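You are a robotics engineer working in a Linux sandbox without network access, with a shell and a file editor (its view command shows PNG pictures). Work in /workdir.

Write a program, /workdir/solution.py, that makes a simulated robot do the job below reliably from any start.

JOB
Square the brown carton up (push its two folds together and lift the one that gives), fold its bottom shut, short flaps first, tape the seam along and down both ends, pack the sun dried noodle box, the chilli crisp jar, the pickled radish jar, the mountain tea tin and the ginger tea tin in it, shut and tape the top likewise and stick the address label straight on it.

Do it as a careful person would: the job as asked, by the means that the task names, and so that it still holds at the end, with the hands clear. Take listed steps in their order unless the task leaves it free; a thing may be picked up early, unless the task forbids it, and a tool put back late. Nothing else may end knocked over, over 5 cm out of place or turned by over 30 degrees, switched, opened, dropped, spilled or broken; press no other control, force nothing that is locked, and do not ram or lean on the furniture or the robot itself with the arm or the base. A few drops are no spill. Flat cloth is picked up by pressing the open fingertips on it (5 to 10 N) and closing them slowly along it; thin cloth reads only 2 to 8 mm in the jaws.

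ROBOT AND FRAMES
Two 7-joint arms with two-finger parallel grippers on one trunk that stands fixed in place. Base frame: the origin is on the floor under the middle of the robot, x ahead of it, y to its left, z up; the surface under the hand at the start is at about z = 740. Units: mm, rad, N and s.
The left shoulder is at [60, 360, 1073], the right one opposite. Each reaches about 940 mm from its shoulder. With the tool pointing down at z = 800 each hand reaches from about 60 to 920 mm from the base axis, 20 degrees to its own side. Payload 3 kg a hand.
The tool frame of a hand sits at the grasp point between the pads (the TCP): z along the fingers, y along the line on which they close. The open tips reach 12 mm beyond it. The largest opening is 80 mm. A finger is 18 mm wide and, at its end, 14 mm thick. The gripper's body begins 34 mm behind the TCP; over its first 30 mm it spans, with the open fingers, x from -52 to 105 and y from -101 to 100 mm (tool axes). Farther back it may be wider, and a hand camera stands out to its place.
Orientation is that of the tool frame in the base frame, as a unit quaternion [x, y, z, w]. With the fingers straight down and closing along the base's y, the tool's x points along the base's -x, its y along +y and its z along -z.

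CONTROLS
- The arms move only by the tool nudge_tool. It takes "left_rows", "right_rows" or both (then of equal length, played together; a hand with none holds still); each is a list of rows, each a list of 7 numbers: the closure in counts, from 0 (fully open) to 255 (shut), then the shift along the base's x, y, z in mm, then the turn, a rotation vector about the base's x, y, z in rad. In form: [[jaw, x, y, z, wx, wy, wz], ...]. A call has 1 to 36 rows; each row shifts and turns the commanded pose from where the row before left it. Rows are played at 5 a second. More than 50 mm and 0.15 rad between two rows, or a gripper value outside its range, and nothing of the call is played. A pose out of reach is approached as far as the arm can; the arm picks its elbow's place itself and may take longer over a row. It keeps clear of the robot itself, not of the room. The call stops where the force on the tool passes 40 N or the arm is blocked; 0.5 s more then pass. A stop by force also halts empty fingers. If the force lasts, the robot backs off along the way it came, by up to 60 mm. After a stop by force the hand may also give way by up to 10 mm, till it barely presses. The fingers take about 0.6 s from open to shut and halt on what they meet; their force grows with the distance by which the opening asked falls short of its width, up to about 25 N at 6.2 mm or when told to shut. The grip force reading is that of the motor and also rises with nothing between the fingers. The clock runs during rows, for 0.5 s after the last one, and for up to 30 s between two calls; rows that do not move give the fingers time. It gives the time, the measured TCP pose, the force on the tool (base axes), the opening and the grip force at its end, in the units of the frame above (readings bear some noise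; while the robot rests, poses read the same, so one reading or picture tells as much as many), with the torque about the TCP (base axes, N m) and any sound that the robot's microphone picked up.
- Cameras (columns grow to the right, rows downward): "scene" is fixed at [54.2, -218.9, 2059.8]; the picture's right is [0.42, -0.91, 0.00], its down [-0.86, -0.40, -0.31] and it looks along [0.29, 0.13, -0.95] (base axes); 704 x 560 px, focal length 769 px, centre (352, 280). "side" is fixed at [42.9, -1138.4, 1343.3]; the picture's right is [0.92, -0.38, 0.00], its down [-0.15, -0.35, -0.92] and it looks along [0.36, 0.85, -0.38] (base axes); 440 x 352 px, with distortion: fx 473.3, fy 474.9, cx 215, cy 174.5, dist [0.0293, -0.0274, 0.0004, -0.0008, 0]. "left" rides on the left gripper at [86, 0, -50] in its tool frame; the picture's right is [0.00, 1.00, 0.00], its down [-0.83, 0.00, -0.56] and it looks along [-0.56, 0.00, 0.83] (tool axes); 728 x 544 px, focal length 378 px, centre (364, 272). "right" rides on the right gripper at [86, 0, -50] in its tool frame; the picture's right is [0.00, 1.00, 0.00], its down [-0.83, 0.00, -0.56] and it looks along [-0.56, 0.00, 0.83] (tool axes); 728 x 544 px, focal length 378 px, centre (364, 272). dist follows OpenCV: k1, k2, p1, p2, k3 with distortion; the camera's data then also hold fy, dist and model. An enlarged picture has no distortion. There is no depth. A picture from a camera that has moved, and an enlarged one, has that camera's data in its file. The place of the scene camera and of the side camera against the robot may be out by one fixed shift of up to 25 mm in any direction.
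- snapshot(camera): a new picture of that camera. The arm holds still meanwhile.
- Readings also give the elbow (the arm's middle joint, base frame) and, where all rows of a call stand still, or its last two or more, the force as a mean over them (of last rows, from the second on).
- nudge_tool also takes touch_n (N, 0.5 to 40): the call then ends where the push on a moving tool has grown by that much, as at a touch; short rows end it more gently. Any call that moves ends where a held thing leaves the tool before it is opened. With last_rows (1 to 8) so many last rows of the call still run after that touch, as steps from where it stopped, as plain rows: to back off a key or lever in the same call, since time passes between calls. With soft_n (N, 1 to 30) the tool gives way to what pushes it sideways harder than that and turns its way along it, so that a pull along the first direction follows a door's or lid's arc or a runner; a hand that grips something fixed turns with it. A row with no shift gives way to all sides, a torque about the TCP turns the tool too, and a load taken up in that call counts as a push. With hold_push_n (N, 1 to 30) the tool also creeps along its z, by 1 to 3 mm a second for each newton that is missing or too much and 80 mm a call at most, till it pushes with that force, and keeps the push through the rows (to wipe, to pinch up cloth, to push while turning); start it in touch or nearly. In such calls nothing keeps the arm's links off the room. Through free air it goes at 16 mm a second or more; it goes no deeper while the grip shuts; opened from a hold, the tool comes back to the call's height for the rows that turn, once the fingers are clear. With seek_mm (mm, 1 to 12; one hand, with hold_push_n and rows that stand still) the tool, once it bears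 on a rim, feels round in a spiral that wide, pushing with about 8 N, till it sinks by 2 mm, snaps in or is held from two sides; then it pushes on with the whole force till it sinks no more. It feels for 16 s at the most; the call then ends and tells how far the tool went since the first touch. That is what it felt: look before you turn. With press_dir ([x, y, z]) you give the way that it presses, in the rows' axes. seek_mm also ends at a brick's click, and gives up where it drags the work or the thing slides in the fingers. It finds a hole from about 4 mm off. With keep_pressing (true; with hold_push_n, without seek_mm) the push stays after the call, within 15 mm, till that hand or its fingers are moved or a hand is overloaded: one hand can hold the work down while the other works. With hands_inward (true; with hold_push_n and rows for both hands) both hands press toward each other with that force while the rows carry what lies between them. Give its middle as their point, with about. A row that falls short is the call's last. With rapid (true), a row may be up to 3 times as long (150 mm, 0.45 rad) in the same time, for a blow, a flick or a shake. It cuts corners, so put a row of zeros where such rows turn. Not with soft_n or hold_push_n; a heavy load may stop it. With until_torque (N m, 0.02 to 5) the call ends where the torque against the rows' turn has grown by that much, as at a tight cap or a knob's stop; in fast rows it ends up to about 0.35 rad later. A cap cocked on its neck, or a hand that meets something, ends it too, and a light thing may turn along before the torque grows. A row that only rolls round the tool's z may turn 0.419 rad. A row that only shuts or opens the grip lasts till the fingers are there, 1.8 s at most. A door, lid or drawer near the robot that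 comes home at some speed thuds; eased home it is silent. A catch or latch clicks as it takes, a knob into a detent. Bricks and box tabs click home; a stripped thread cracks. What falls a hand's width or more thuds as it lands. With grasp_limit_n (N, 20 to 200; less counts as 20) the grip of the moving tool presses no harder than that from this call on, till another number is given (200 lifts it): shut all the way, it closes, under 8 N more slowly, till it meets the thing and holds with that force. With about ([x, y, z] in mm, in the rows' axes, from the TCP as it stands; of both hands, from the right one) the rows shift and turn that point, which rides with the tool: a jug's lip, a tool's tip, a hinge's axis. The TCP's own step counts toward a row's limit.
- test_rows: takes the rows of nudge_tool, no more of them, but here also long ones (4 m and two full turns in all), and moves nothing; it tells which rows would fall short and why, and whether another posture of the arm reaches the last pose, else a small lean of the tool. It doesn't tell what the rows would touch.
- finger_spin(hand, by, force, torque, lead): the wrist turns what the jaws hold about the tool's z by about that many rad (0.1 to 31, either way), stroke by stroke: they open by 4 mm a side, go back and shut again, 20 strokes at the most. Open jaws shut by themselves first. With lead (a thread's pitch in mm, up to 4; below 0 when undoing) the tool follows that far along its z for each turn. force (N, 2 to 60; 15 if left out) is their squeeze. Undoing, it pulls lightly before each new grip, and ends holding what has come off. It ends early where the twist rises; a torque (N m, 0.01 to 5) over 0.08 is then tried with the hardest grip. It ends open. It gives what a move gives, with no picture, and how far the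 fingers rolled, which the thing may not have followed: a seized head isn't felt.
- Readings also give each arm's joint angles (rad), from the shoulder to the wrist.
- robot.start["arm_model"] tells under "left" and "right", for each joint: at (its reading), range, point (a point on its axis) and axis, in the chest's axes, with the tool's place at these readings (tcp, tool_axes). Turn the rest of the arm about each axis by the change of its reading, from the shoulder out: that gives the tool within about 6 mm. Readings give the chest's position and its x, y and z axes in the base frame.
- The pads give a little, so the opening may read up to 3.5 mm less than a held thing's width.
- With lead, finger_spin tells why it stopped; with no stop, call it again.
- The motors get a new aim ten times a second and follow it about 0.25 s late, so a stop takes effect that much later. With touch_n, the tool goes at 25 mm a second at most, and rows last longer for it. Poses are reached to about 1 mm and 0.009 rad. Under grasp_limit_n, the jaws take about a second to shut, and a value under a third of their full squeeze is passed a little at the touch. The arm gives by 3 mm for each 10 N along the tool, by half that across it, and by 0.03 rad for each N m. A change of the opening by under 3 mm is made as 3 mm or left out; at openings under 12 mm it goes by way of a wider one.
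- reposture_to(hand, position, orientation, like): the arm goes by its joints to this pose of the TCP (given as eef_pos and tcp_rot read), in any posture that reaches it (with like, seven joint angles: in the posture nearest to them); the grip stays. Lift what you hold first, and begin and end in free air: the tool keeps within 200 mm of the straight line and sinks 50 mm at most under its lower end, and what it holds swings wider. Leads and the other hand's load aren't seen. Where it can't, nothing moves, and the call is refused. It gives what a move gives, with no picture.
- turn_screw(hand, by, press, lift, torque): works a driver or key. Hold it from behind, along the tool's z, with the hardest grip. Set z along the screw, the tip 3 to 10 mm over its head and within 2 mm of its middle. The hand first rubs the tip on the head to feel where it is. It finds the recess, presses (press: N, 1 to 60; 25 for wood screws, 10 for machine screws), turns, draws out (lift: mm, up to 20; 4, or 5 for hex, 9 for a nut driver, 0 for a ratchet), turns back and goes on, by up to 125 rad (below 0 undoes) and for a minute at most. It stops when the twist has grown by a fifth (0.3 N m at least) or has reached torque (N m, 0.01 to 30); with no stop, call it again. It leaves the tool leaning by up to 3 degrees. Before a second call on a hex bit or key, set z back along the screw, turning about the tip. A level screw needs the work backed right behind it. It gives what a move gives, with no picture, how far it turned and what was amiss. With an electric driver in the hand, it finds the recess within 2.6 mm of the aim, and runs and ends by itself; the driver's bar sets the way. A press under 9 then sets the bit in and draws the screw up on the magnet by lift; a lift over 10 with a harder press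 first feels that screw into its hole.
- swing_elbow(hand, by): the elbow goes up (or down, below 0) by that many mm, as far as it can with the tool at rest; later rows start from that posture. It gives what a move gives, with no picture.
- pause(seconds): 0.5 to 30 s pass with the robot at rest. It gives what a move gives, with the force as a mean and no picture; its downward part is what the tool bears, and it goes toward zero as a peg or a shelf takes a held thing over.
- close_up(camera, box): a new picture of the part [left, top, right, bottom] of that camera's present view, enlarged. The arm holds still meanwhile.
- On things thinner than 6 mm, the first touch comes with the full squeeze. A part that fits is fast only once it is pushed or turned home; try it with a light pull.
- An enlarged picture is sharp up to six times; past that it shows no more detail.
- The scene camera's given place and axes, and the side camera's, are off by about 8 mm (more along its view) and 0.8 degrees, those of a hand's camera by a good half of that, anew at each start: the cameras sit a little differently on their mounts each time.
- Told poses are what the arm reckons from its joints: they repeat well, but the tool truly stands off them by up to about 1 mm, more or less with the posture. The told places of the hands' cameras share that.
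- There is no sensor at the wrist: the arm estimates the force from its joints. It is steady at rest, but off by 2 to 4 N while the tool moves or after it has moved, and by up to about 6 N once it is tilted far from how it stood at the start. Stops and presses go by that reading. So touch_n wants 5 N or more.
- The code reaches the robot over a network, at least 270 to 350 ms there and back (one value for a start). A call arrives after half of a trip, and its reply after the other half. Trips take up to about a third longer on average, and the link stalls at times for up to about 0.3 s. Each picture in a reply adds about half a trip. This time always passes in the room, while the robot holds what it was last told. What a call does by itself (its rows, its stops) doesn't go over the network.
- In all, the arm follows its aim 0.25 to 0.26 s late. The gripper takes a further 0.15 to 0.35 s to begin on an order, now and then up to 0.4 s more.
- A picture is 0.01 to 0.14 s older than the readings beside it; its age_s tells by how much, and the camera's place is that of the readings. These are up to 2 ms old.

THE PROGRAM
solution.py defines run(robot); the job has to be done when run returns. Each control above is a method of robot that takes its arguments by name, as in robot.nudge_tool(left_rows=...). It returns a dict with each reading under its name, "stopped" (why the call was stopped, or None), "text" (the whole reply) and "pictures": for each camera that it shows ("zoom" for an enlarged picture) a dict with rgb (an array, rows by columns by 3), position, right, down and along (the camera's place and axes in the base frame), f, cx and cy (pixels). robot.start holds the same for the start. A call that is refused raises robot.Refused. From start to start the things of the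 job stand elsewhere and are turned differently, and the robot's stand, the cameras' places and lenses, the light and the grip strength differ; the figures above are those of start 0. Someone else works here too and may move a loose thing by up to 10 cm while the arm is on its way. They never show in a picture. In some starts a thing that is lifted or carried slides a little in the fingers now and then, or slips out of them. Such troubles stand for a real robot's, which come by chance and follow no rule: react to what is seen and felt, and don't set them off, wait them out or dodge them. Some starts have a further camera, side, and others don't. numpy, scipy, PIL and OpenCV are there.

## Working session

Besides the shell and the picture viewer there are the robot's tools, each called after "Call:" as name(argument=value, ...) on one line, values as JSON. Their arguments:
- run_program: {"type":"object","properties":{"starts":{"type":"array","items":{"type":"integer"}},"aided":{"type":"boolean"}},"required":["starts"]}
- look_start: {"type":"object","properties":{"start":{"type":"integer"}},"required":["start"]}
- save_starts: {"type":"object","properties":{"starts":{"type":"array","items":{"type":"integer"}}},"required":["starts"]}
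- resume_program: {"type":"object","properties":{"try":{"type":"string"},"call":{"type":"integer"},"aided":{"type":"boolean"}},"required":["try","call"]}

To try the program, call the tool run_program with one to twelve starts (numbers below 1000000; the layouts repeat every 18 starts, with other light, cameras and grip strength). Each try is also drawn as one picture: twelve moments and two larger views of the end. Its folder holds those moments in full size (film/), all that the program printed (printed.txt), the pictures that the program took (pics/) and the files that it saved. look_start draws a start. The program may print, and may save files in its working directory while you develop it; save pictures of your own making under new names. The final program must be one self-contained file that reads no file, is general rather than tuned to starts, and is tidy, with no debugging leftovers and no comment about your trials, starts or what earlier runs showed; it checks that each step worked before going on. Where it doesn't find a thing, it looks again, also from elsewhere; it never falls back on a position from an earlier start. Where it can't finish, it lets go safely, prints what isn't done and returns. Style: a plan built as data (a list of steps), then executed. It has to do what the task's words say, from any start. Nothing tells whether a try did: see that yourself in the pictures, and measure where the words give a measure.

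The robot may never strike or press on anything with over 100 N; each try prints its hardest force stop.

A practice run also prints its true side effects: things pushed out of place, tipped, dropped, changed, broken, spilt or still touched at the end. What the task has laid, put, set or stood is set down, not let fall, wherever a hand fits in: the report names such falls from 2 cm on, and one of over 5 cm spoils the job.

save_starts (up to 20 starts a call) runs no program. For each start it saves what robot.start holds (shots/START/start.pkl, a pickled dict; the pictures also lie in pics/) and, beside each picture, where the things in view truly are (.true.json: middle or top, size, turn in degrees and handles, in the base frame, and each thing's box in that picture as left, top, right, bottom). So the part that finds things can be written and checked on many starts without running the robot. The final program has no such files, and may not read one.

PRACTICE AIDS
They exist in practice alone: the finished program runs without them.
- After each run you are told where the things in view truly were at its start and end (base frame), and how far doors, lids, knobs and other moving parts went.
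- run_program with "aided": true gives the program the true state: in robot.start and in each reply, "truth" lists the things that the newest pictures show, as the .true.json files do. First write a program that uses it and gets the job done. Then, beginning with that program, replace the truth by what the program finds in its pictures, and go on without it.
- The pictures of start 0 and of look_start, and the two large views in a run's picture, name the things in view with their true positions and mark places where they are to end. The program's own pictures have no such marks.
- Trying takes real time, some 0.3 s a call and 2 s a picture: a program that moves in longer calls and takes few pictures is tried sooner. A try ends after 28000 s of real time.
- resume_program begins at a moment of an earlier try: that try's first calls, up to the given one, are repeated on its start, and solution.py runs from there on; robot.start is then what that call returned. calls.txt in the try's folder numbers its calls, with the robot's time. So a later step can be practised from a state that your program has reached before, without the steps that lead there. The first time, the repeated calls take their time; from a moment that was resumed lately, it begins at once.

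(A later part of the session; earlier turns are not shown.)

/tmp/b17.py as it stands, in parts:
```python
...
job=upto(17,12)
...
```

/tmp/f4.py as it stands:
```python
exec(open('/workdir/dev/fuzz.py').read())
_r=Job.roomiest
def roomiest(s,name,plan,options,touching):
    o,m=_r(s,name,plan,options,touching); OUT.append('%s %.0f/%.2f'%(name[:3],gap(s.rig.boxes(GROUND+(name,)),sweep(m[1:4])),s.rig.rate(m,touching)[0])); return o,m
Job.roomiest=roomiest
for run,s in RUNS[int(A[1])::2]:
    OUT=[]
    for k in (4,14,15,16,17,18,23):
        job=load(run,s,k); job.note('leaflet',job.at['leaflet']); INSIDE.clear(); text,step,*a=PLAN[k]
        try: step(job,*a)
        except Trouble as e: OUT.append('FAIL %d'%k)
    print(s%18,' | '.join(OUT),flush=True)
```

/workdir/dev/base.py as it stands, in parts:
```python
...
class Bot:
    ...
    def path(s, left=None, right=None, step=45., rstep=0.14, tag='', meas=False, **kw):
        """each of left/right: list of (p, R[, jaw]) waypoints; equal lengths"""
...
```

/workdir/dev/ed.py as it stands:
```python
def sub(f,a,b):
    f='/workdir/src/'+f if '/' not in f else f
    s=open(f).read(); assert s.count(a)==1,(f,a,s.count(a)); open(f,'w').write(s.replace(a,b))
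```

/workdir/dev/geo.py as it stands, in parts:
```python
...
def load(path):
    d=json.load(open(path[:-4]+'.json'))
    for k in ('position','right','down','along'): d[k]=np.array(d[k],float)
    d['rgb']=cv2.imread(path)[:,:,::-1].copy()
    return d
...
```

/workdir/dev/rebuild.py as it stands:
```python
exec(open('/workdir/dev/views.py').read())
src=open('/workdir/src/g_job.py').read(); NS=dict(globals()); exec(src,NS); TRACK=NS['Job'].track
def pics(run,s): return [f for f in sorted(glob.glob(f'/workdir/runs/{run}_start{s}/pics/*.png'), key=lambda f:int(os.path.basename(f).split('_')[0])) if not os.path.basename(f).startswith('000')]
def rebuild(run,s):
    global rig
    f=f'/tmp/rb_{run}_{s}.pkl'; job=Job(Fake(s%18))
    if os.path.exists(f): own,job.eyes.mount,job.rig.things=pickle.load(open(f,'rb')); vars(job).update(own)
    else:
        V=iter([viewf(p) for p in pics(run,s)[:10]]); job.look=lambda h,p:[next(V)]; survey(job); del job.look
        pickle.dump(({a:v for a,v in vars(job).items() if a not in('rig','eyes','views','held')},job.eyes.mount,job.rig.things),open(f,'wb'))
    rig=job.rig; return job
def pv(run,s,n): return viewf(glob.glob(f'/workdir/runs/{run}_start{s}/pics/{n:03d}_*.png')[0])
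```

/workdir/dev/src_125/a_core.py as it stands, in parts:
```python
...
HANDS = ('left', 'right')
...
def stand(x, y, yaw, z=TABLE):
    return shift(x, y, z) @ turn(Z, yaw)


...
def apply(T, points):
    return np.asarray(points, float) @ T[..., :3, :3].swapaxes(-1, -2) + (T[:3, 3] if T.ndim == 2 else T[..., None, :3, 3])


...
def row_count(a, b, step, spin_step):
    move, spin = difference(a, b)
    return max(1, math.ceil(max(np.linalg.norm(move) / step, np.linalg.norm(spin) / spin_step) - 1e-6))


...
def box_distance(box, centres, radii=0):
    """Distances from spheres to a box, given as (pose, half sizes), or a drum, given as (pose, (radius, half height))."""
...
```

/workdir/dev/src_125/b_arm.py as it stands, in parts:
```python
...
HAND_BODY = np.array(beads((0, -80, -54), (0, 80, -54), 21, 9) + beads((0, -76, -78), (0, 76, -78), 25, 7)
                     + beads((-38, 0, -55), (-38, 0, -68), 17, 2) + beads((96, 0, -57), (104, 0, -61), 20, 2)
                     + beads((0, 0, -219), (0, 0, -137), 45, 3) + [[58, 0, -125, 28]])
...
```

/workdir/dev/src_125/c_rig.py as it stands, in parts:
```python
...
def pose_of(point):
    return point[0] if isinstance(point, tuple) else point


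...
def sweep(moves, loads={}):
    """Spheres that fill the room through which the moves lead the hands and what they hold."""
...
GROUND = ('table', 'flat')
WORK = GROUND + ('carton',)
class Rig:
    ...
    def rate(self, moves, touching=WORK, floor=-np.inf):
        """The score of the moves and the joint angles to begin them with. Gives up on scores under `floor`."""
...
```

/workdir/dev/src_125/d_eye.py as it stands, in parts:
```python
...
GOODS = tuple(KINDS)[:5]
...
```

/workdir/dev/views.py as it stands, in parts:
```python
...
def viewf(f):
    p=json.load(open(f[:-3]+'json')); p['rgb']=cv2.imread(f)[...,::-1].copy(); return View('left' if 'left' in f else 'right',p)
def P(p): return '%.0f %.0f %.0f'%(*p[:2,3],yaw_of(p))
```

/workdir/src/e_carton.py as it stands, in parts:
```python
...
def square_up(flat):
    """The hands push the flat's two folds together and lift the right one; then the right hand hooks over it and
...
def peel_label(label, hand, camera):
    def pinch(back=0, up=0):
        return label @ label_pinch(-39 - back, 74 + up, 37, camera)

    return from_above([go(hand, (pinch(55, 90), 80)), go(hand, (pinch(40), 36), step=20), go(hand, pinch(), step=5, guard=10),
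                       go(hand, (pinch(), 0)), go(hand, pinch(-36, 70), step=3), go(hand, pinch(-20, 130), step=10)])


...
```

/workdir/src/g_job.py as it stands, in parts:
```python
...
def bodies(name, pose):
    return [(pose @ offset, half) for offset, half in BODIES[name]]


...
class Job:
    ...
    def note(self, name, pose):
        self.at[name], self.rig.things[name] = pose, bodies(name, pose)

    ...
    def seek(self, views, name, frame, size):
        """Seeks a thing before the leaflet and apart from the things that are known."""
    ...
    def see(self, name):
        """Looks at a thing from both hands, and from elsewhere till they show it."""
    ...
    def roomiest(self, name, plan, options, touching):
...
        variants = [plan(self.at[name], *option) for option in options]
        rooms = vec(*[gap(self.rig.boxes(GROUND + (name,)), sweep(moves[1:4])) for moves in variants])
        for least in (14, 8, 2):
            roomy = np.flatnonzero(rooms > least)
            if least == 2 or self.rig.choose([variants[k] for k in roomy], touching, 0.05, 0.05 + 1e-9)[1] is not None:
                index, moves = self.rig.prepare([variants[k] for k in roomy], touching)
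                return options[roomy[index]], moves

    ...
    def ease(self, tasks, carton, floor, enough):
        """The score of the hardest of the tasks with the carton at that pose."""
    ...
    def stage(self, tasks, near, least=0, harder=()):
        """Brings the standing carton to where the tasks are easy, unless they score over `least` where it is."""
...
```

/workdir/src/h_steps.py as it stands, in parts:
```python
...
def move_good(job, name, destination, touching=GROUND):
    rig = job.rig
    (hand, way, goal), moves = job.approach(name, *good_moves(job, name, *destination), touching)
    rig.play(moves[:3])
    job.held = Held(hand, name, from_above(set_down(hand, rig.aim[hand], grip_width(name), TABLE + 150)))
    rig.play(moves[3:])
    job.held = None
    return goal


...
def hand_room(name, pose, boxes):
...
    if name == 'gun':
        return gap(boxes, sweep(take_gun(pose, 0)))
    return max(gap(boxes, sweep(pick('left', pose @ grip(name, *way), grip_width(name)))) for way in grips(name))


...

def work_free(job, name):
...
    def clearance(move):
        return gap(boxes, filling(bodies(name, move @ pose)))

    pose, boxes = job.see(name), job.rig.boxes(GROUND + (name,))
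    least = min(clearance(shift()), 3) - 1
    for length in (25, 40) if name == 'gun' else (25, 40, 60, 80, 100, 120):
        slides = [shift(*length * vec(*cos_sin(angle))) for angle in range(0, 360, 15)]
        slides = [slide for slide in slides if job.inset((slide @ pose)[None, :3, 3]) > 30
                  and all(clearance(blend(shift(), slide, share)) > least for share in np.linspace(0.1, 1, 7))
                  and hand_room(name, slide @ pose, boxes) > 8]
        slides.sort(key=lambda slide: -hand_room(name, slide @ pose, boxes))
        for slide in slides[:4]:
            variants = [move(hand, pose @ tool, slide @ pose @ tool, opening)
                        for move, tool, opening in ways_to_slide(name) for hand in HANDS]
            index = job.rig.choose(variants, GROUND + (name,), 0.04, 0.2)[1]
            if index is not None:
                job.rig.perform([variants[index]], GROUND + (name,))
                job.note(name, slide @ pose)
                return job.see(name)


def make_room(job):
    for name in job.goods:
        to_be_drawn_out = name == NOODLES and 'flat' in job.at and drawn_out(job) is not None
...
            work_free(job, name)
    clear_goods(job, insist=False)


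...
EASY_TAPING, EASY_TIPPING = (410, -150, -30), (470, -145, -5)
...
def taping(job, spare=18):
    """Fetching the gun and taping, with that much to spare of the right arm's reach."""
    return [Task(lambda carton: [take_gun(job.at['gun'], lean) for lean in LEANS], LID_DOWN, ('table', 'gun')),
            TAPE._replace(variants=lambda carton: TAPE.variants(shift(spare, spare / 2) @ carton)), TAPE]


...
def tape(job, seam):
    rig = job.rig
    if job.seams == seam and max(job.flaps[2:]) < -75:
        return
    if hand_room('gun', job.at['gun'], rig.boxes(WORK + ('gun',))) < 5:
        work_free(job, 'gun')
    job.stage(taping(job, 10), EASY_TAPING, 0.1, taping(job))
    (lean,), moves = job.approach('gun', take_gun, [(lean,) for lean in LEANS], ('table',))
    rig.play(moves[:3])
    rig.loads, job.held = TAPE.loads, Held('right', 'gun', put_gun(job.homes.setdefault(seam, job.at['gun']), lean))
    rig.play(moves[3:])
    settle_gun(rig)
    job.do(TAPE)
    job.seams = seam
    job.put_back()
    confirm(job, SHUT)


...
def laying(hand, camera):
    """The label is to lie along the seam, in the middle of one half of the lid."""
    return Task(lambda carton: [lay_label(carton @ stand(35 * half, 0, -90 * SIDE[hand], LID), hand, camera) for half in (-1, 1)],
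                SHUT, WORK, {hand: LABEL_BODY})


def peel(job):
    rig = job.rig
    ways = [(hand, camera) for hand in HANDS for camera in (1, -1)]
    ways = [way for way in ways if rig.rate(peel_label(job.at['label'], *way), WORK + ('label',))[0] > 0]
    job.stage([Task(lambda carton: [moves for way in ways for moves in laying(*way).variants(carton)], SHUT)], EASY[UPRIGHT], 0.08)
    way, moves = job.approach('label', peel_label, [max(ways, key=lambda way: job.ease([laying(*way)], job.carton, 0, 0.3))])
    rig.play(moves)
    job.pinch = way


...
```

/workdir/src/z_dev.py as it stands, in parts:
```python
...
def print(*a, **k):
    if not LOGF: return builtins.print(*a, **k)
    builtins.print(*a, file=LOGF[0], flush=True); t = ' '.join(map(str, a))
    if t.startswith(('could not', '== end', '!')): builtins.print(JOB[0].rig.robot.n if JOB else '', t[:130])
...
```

View /workdir/pics/m1.png

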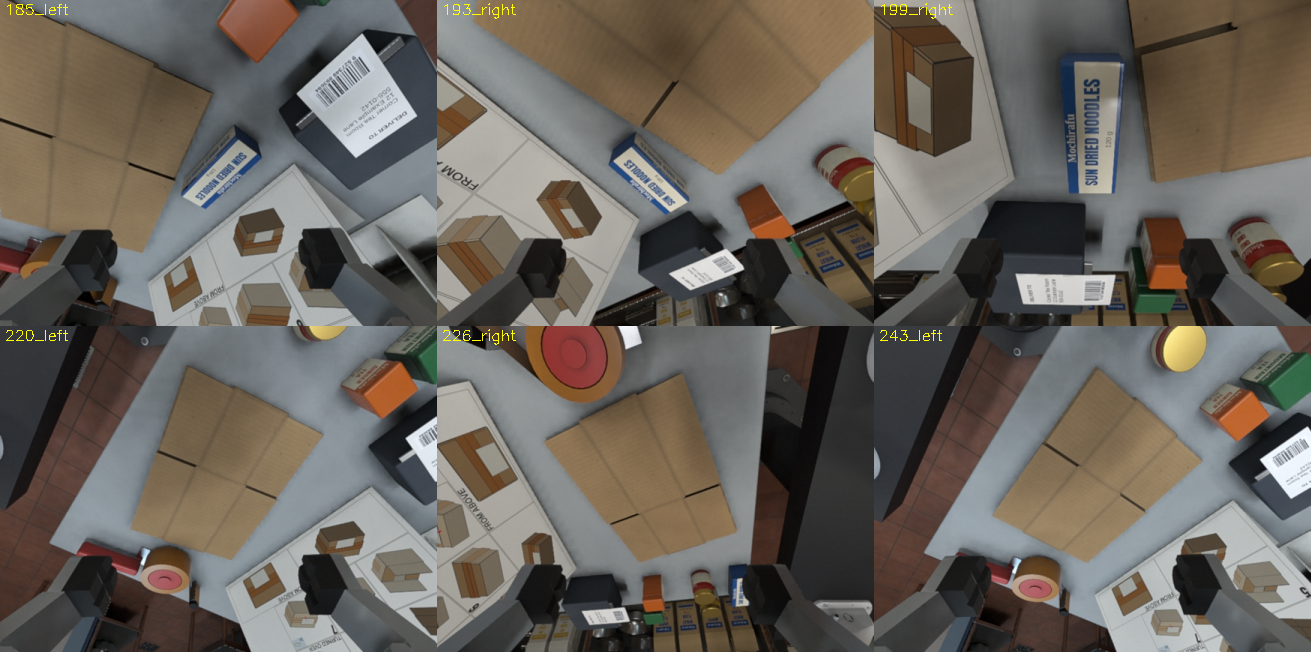

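```bash
cd /workdir; cat > /tmp/e7.py <<'EOF'
exec(open('/workdir/dev/ed.py').read())
sub('h_steps.py', '''def work_free(job, name):
    """Slides a thing that is hemmed in to the nearest place where a hand can take it from above."""
''', '''def work_free(job, name, ignored=()):
    """If a thing is hemmed in, slides it to the nearest place where a hand can take it from above."""
''')
sub('h_steps.py', '''    pose, boxes = job.see(name), job.rig.boxes(GROUND + (name,))
''', '''    if hand_room(name, job.at[name], job.rig.boxes(GROUND + ignored + (name,))) > 5:
        return
    pose, boxes = job.see(name), job.rig.boxes(GROUND + (name,))
''')
sub('h_steps.py', '''                job.note(name, slide @ pose)
                return job.see(name)
''', '''                job.note(name, slide @ pose)
                job.see(name)
                return
''')
sub('h_steps.py', """        if hand_room(name, job.at[name], job.rig.boxes(GROUND + GOODS)) < 5 and not to_be_drawn_out:
            work_free(job, name)
""", """        if not to_be_drawn_out:
            work_free(job, name, GOODS)
""")
sub('h_steps.py', """    if hand_room('gun', job.at['gun'], rig.boxes(WORK + ('gun',))) < 5:
        work_free(job, 'gun')
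    job.stage(taping(job, 10), EASY_TAPING, 0.1, taping(job))
""", """    work_free(job, 'gun', ('carton',))
    try:
        job.stage(taping(job, 10), EASY_TAPING, 0.1, taping(job))
    except OutOfReach:
        work_free(job, 'gun')
        raise
""")
sub('h_steps.py', """    rig = job.rig
    ways = [(hand, camera) for hand in HANDS for camera in (1, -1)]
""", """    def ease(way):
        return min(rig.rate(peel_label(job.at['label'], *way), GROUND + ('label',))[0], job.ease([laying(*way)], job.carton, 0, 0.3))

    rig = job.rig
    ways = [(hand, camera) for hand in HANDS for camera in (1, -1)]
""")
sub('h_steps.py', "[max(ways, key=lambda way: job.ease([laying(*way)], job.carton, 0, 0.3))])", "[max(ways, key=ease)])")
sub('g_job.py', "touching, 0.05, 0.05 + 1e-9)[1]", "touching, 0.05, 0.06)[1]")
EOF
python3 /tmp/e7.py; sed -i 's/for k in (4,14,15,16,17,18,23)/for k in (23,)/' /tmp/f4.py; (OMP_NUM_THREADS=1 timeout 200 python3 /tmp/f4.py 1 > /tmp/oa.txt 2>&1 ; OMP_NUM_THREADS=1 python3 /tmp/t6.py b >> /tmp/oa.txt 2>&1 ) & OMP_NUM_THREADS=1 timeout 200 python3 /tmp/f4.py 0;  OMP_NUM_THREADS=1 python3 /tmp/t6.py a | cut -c1-100; wait; cut -c1-100 /tmp/oa.txt; python3 dev/pic.py 2 1 125:186:206 125:186:211 125:186:237 125:186:242; sed -n 216,236p runs/125_start186/calls.txt; sed -n 65,75p src/e_carton.py
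```

```text
12 lab 141/0.44
14 lab 86/0.41
8 lab 87/0.40
11 lab 124/0.59
6 lab 85/0.39
1 lab 122/0.53
4 lab 67/0.46
9 lab 80/0.49
== 182
move_good FAIL the arms cannot reach their work ['-9.00'] {'gun': '523 -536 -3', 'noo': '396 -37 -90
   play left 10 [396.    8.  780.6] z [0.0, -0.17, -0.98]
make_room ok ['0.10'] {'gun': '523 -536 -3', 'noo': '396 23 -90', 'chi': '493 67 -0', 'rad': '318 46
   play left 10 [ 423. -216.  917.] z [0.0, 0.0, -1.0]
move_good ok ['0.20'] {'gun': '523 -536 -3', 'noo': '396 23 -90', 'chi': '493 67 -0', 'rad': '318 46
== 187
move_good FAIL the arms cannot reach their work ['-9.00'] {'gun': '535 -382 4', 'gin': '555 138 -72'
   play left 10 [545.  134.8 792.3] z [0.61, 0.2, -0.77]
make_room ok ['0.15'] {'gun': '535 -382 4', 'gin': '531 132 -72'} 1s
   play left 10 [ 385.9 -150.5  933. ] z [0.0, 0.0, -1.0]
move_good ok ['0.45'] {'gun': '535 -382 4', 'gin': '531 132 -72'} 0s
13 lab 146/0.59
17 lab 75/0.60
10 lab 106/0.41
2 lab 59/0.60
0 lab 92/0.55
3 lab 62/0.51
7 lab 142/0.37
13 lab 70/0.50
== 185
('left', (-150, 0)) ['0.31']
== 183
make_room ok [] {'gun': '539 -425 1', 'noo': '524 -505 178', 'chi': '392 167 -0', 'rad': '343 130 -0
   play right 10 [ 434.5 -454.1  769. ] z [0.0, 0.0, -1.0]
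   play left 28 [ 374.9 -199.2  963. ] z [0.0, 0.0, -1.0]
   play right 7 [ 458.  -429.5  769.5] z [0.0, 0.0, -1.0]
tape ok ['0.23', '0.21', '0.36', '0.29', '@418,-144,-38'] {'gun': '533 -401 1', 'noo': '524 -505 178
216 427.9 s reposture_to
217 429.2 s reposture_to
218 429.9 s test_rows
219 430.9 s nudge_tool
220 433.2 s nudge_tool
221 434.4 s nudge_tool
222 436.0 s nudge_tool
223 439.0 s nudge_tool
224 447.1 s nudge_tool
225 448.3 s nudge_tool
226 452.3 s nudge_tool
227 456.1 s nudge_tool
228 459.0 s nudge_tool
229 460.8 s reposture_to
230 463.1 s nudge_tool
231 465.7 s reposture_to
232 467.9 s reposture_to
233 470.1 s reposture_to
234 472.6 s reposture_to
235 474.1 s reposture_to
236 475.5 s nudge_tool
    return from_above([
        both(prise, (2, -7, 80)), both(prise, (2, -7, 20)), both(prise, (2, -7), step=5, guard=15), both(prise, (2, 9.5), step=1.5),
        both(prise, *[(a, np.interp(a, (6, 14, 25), (9.5, 4.5, 2.5))) for a in range(3, 41)]),
        go('right', prise('right', (40, -4)), prise('right', (20, -14)), prise('right', (20, -14, 90)), step=10),
        go('right', (hook(12, -12, -70), 64), hook(12, -12, -10), hook(12, -12), step=20),
        both(opening, *range(12, 103, 3), step=10),
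        go('left', stop(102, -15), step=5), go('left', shift(z=150) @ stop(102, -30)),
        go('right', *[hook(a, 0, 5) for a in range(104, 125, 2)], step=10),
        go('right', *[hook(a, 0, 4) for a in np.arange(124.5, 138, 0.5)], touch=8, wait=6),
        go('right', *[hook(a, 0, np.interp(a, (75, 95, 125), (-10, 0, 3))) for a in range(125, 74, -5)], step=10),
        go('right', hook(75, -40, -70), step=20)])
```

View /workdir/pics/m1.png

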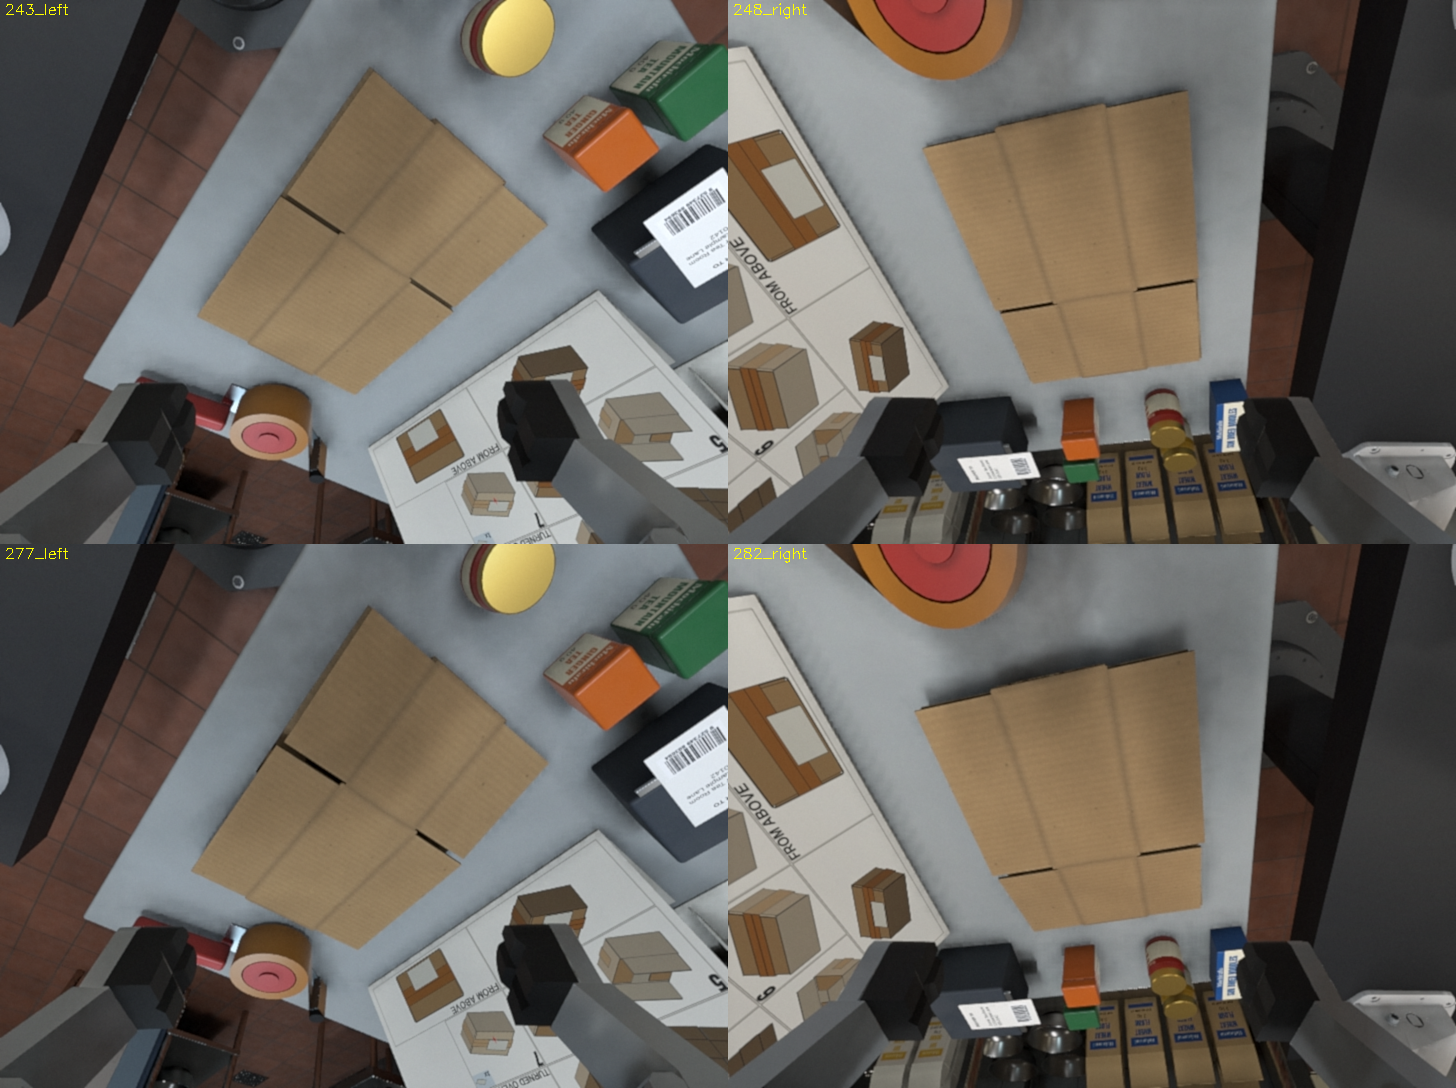

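```bash
cd /workdir; cat > /tmp/t8.py <<'EOF'
exec(open('/workdir/dev/rebuild.py').read())
sys.path.insert(0,'/workdir/dev'); from pic import pic
def rep(tag,flat,gun):
    m=square_up(flat); k=[i for i,x in enumerate(m) if x.step==20][0]; S=sweep([m[k]]); B=bodies('gun',gun)
    d=np.array([box_distance(b,S[:,:3],S[:,3]) for b in B]); i=np.unravel_index(d.argmin(),d.shape); n=len(HAND_BODY)+6
    T=pose_of(m[k].ways['right'][-1])
    print(tag,P(flat),'gun in flat',P(np.linalg.inv(flat)@gun),'gap %.1f part %d bead %d'%(d.min(),i[0],i[1]%n),'roll top in tool',apply(np.linalg.inv(T),apply(gun,(0,0,58))))
job=rebuild(125,186)
for cs in ((206,211),(237,242),(258,263)):
    V=[viewf(pic(125,186,c)) for c in cs]; s=job.seek(V,'flat',job.at['flat'],[200,200]); g=job.seek(V,'gun',job.at['gun'],[100,100]); rep(cs,s.pose,job.at['gun']); print(P(g.pose),P(job.at['gun']))
for d in sorted(glob.glob('/workdir/runs/12[3-4]_start*/state07.pkl')):
    r,s=map(int,d.split('/')[-2].split('_start')); j=load(r,s,7); rep((s,s%18),j.bench,j.at['gun'])
m=square_up(stand(0,0,0)); k=[i for i,x in enumerate(m) if x.step==20][0]; W=[pose_of(m[k-1].ways['right'][-1])]+[pose_of(p) for p in m[k].ways['right']]
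print([row_count(a,b,20,0.14) for a,b in zip(W,W[1:])],[w[:3,3] for w in W])
EOF
OMP_NUM_THREADS=1 python3 /tmp/t8.py
```

```text
(206, 211) 447 -146 2 gun in flat 49 -270 7 gap 4.3 part 0 bead 0 roll top in tool [-70.5 -94.7 -44. ]
505 -415 7 505 -415 8
(237, 242) 457 -141 5 gun in flat 22 -277 3 gap -7.4 part 0 bead 0 roll top in tool [ -46.1 -107.1  -47.3]
505 -415 8 505 -415 8
(258, 263) 447 -148 1 gun in flat 52 -268 7 gap 5.7 part 0 bead 0 roll top in tool [-72.5 -91.8 -43.2]
505 -415 9 505 -415 8
(164, 2) 418 -278 9 gun in flat 64 -269 -12 gap 14.9 part 1 bead 0 roll top in tool [-84.3 -90.1 -42.8]
(168, 6) 446 -143 0 gun in flat 59 -271 8 gap 12.3 part 0 bead 0 roll top in tool [-79.8 -93.2 -43.6]
(162, 0) 415 -129 -0 gun in flat 57 -274 -3 gap 12.3 part 0 bead 0 roll top in tool [-79.4 -96.4 -44.5]
(163, 1) 520 -198 -1 gun in flat 114 -275 1 gap 35.7 part 1 bead 0 roll top in tool [-133.9  -83.1  -40.9]
(165, 3) 480 -146 8 gun in flat 48 -268 -9 gap 2.6 part 0 bead 0 roll top in tool [-68.8 -92.4 -43.4]
(166, 4) 428 -145 -1 gun in flat 59 -288 -2 gap 19.8 part 0 bead 0 roll top in tool [ -84.6 -108.6  -47.7]
(167, 5) 365 -82 2 gun in flat 65 -274 2 gap 18.4 part 0 bead 0 roll top in tool [-86.4 -93.8 -43.8]
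(169, 7) 451 -109 -0 gun in flat 83 -275 4 gap 34.7 part 0 bead 0 roll top in tool [-103.8  -90.4  -42.9]
(171, 9) 478 -156 1 gun in flat 106 -271 -8 gap 16.1 part 1 bead 0 roll top in tool [-125.7  -81.4  -40.4]
(175, 13) 446 -126 5 gun in flat 56 -282 8 gap 13.9 part 0 bead 0 roll top in tool [ -79.6 -103.4  -46.3]
[10, 3, 1] [array([   0. , -184.9,  886. ]), array([   7.8, -152.9,  851. ]), array([   7.8, -152.9,  791. ]), array([   7.8, -152.9,  780. ])]
```

```bash
cd /workdir; cat src/[a-i]*.py > solution.py; cp -r src dev/src_126; python3 -c "import solution; print(len(solution.PLAN))"; awk 'length>135{print FNR": "length}' solution.py; diff -r dev/src_125 src | grep '^[<>]' | cut -c1-150 | head -130
```

```text
27
<     return [go(hand, (shift(z=110) @ grasp, 80)), go(hand, (shift(z=55) @ grasp, width + 13), step=30),
>     return [go(hand, (grasp @ shift(z=-110), 80)), go(hand, (grasp @ shift(z=-55), width + 13), step=30),
> 
> 
> def pull(hand, start, end, width):
>     """The jaws take a thing of that width, at the pose `start`, and slide it over the table."""
>     return from_above(pick(hand, start, width) + [
>         go(hand, end, step=5, guard=18), go(hand, (end, width + 13), stay=True),
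>         go(hand, end @ shift(z=-55), step=10, squeeze=FIRM), go(hand, (end @ shift(z=-110), 80))])
<             if self.track(views[-2:], name) or self.track(views, name, sure=0.4):
>             if (self.track(views[-2:], name) or self.track(views, name, sure=0.4)
>                     or any(self.track([view], name, sure=0.5) for view in views[-2:])):
>     def roomiest(self, name, plan, options, touching):
>         """Of the feasible options, one that leaves the hand much room on its way down to the thing, and its moves."""
>         variants = [plan(self.at[name], *option) for option in options]
>         rooms = vec(*[gap(self.rig.boxes(GROUND + (name,)), sweep(moves[1:4])) for moves in variants])
>         for least in (14, 8, 2):
>             roomy = np.flatnonzero(rooms > least)
>             if least == 2 or self.rig.choose([variants[k] for k in roomy], touching, 0.05, 0.06)[1] is not None:
>                 index, moves = self.rig.prepare([variants[k] for k in roomy], touching)
>                 return options[roomy[index]], moves
> 
<             index, moves = self.rig.prepare([plan(planned, *option) for option in options], touching + (name,))
>             option, moves = self.roomiest(name, plan, options, touching + (name,))
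<             if not self.track([self.snap(*moves[0].ways)], name):
>             if not self.track([self.snap(*moves[0].ways)], name, sure=0.4 if name in GOODS else 0.6):
<                 return options[index], plan(self.at[name], *options[index])[2:]
>                 return option, plan(self.at[name], *option)[2:]
> def hand_room(name, pose, boxes):
>     """The room between the boxes and a hand that comes down to take the thing at that pose."""
>     if name == 'gun':
>         return gap(boxes, sweep(take_gun(pose, 0)))
>     return max(gap(boxes, sweep(pick('left', pose @ grip(name, *way), grip_width(name)))) for way in grips(name))
> 
> 
> def ways_to_slide(name):
>     """Each is a kind of move, the tool's pose in the thing's frame, and the opening."""
>     if name == 'gun':
>         return ([(pull, gun_grasp(shift(-back), 0), 25) for back in (0, 30, 60)]
>                 + [(drag, shift(z=70) @ turn(Z, yaw) @ DOWN, 60) for yaw in (0, 90, -90)])
>     end = 0 if 'jar' in name else KINDS[name].size[0] - 13
>     pulls = [(pull, shift(z=-abs(lean) / 7) @ grip(name, yaw, end * np.sign(lean)) @ turn(Y, lean), grip_width(name))
>              for lean in (10, -10, 20, -20, 30, 40) for yaw in yaws(name)]
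>     return pulls + [(drag, shift(z=52) @ turn(Z, yaw) @ DOWN, 60) for yaw in (90, -90) if name == NOODLES]
> 
> 
> def work_free(job, name, ignored=()):
>     """If a thing is hemmed in, slides it to the nearest place where a hand can take it from above."""
>     def clearance(move):
>         return gap(boxes, filling(bodies(name, move @ pose)))
> 
>     if hand_room(name, job.at[name], job.rig.boxes(GROUND + ignored + (name,))) > 5:
>         return
>     pose, boxes = job.see(name), job.rig.boxes(GROUND + (name,))
>     least = min(clearance(shift()), 3) - 1
>     for length in (25, 40) if name == 'gun' else (25, 40, 60, 80, 100, 120):
>         slides = [shift(*length * vec(*cos_sin(angle))) for angle in range(0, 360, 15)]
>         slides = [slide for slide in slides if job.inset((slide @ pose)[None, :3, 3]) > 30
>                   and all(clearance(blend(shift(), slide, share)) > least for share in np.linspace(0.1, 1, 7))
>                   and hand_room(name, slide @ pose, boxes) > 8]
>         slides.sort(key=lambda slide: -hand_room(name, slide @ pose, boxes))
>         for slide in slides[:4]:
>             variants = [move(hand, pose @ tool, slide @ pose @ tool, opening)
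>                         for move, tool, opening in ways_to_slide(name) for hand in HANDS]
>             index = job.rig.choose(variants, GROUND + (name,), 0.04, 0.2)[1]
>             if index is not None:
>                 job.rig.perform([variants[index]], GROUND + (name,))
>                 job.note(name, slide @ pose)
>                 job.see(name)
>                 return
> 
> 
> def make_room(job):
>     for name in job.goods:
>         to_be_drawn_out = name == NOODLES and 'flat' in job.at and drawn_out(job) is not None
>         if not to_be_drawn_out:
>             work_free(job, name, GOODS)
>     clear_goods(job, insist=False)
> 
> 
<     job.stage(taping(job, 10), EASY_TAPING, 0.1, taping(job))
>     work_free(job, 'gun', ('carton',))
>     try:
>         job.stage(taping(job, 10), EASY_TAPING, 0.1, taping(job))
>     except OutOfReach:
>         work_free(job, 'gun')
>         raise
>     def ease(way):
>         return min(rig.rate(peel_label(job.at['label'], *way), GROUND + ('label',))[0], job.ease([laying(*way)], job.carton, 0, 0.3))
> 
<     way, moves = job.approach('label', peel_label, [max(ways, key=lambda way: job.ease([laying(*way)], job.carton, 0, 0.3))])
>     way, moves = job.approach('label', peel_label, [max(ways, key=ease)])
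<     """Tries a step up to four times. After a failure it takes the hands off the work, looks at it anew and, if the
>     """Tries a step up to six times. After a failure it takes the hands off the work, looks at it anew and, if the
<     for failures in range(4):
>     for failures in range(6):
<                 clear_goods(job, insist=False)
>                 make_room(job)
< def track(self, views, name, least=0):
<     old = self.at[name]; seen = _track(self, views, name, least); out = []
> def track(self, views, name, least=0, sure=0.6):
>     old = self.at[name]; seen = _track(self, views, name, least, sure); out = []
```

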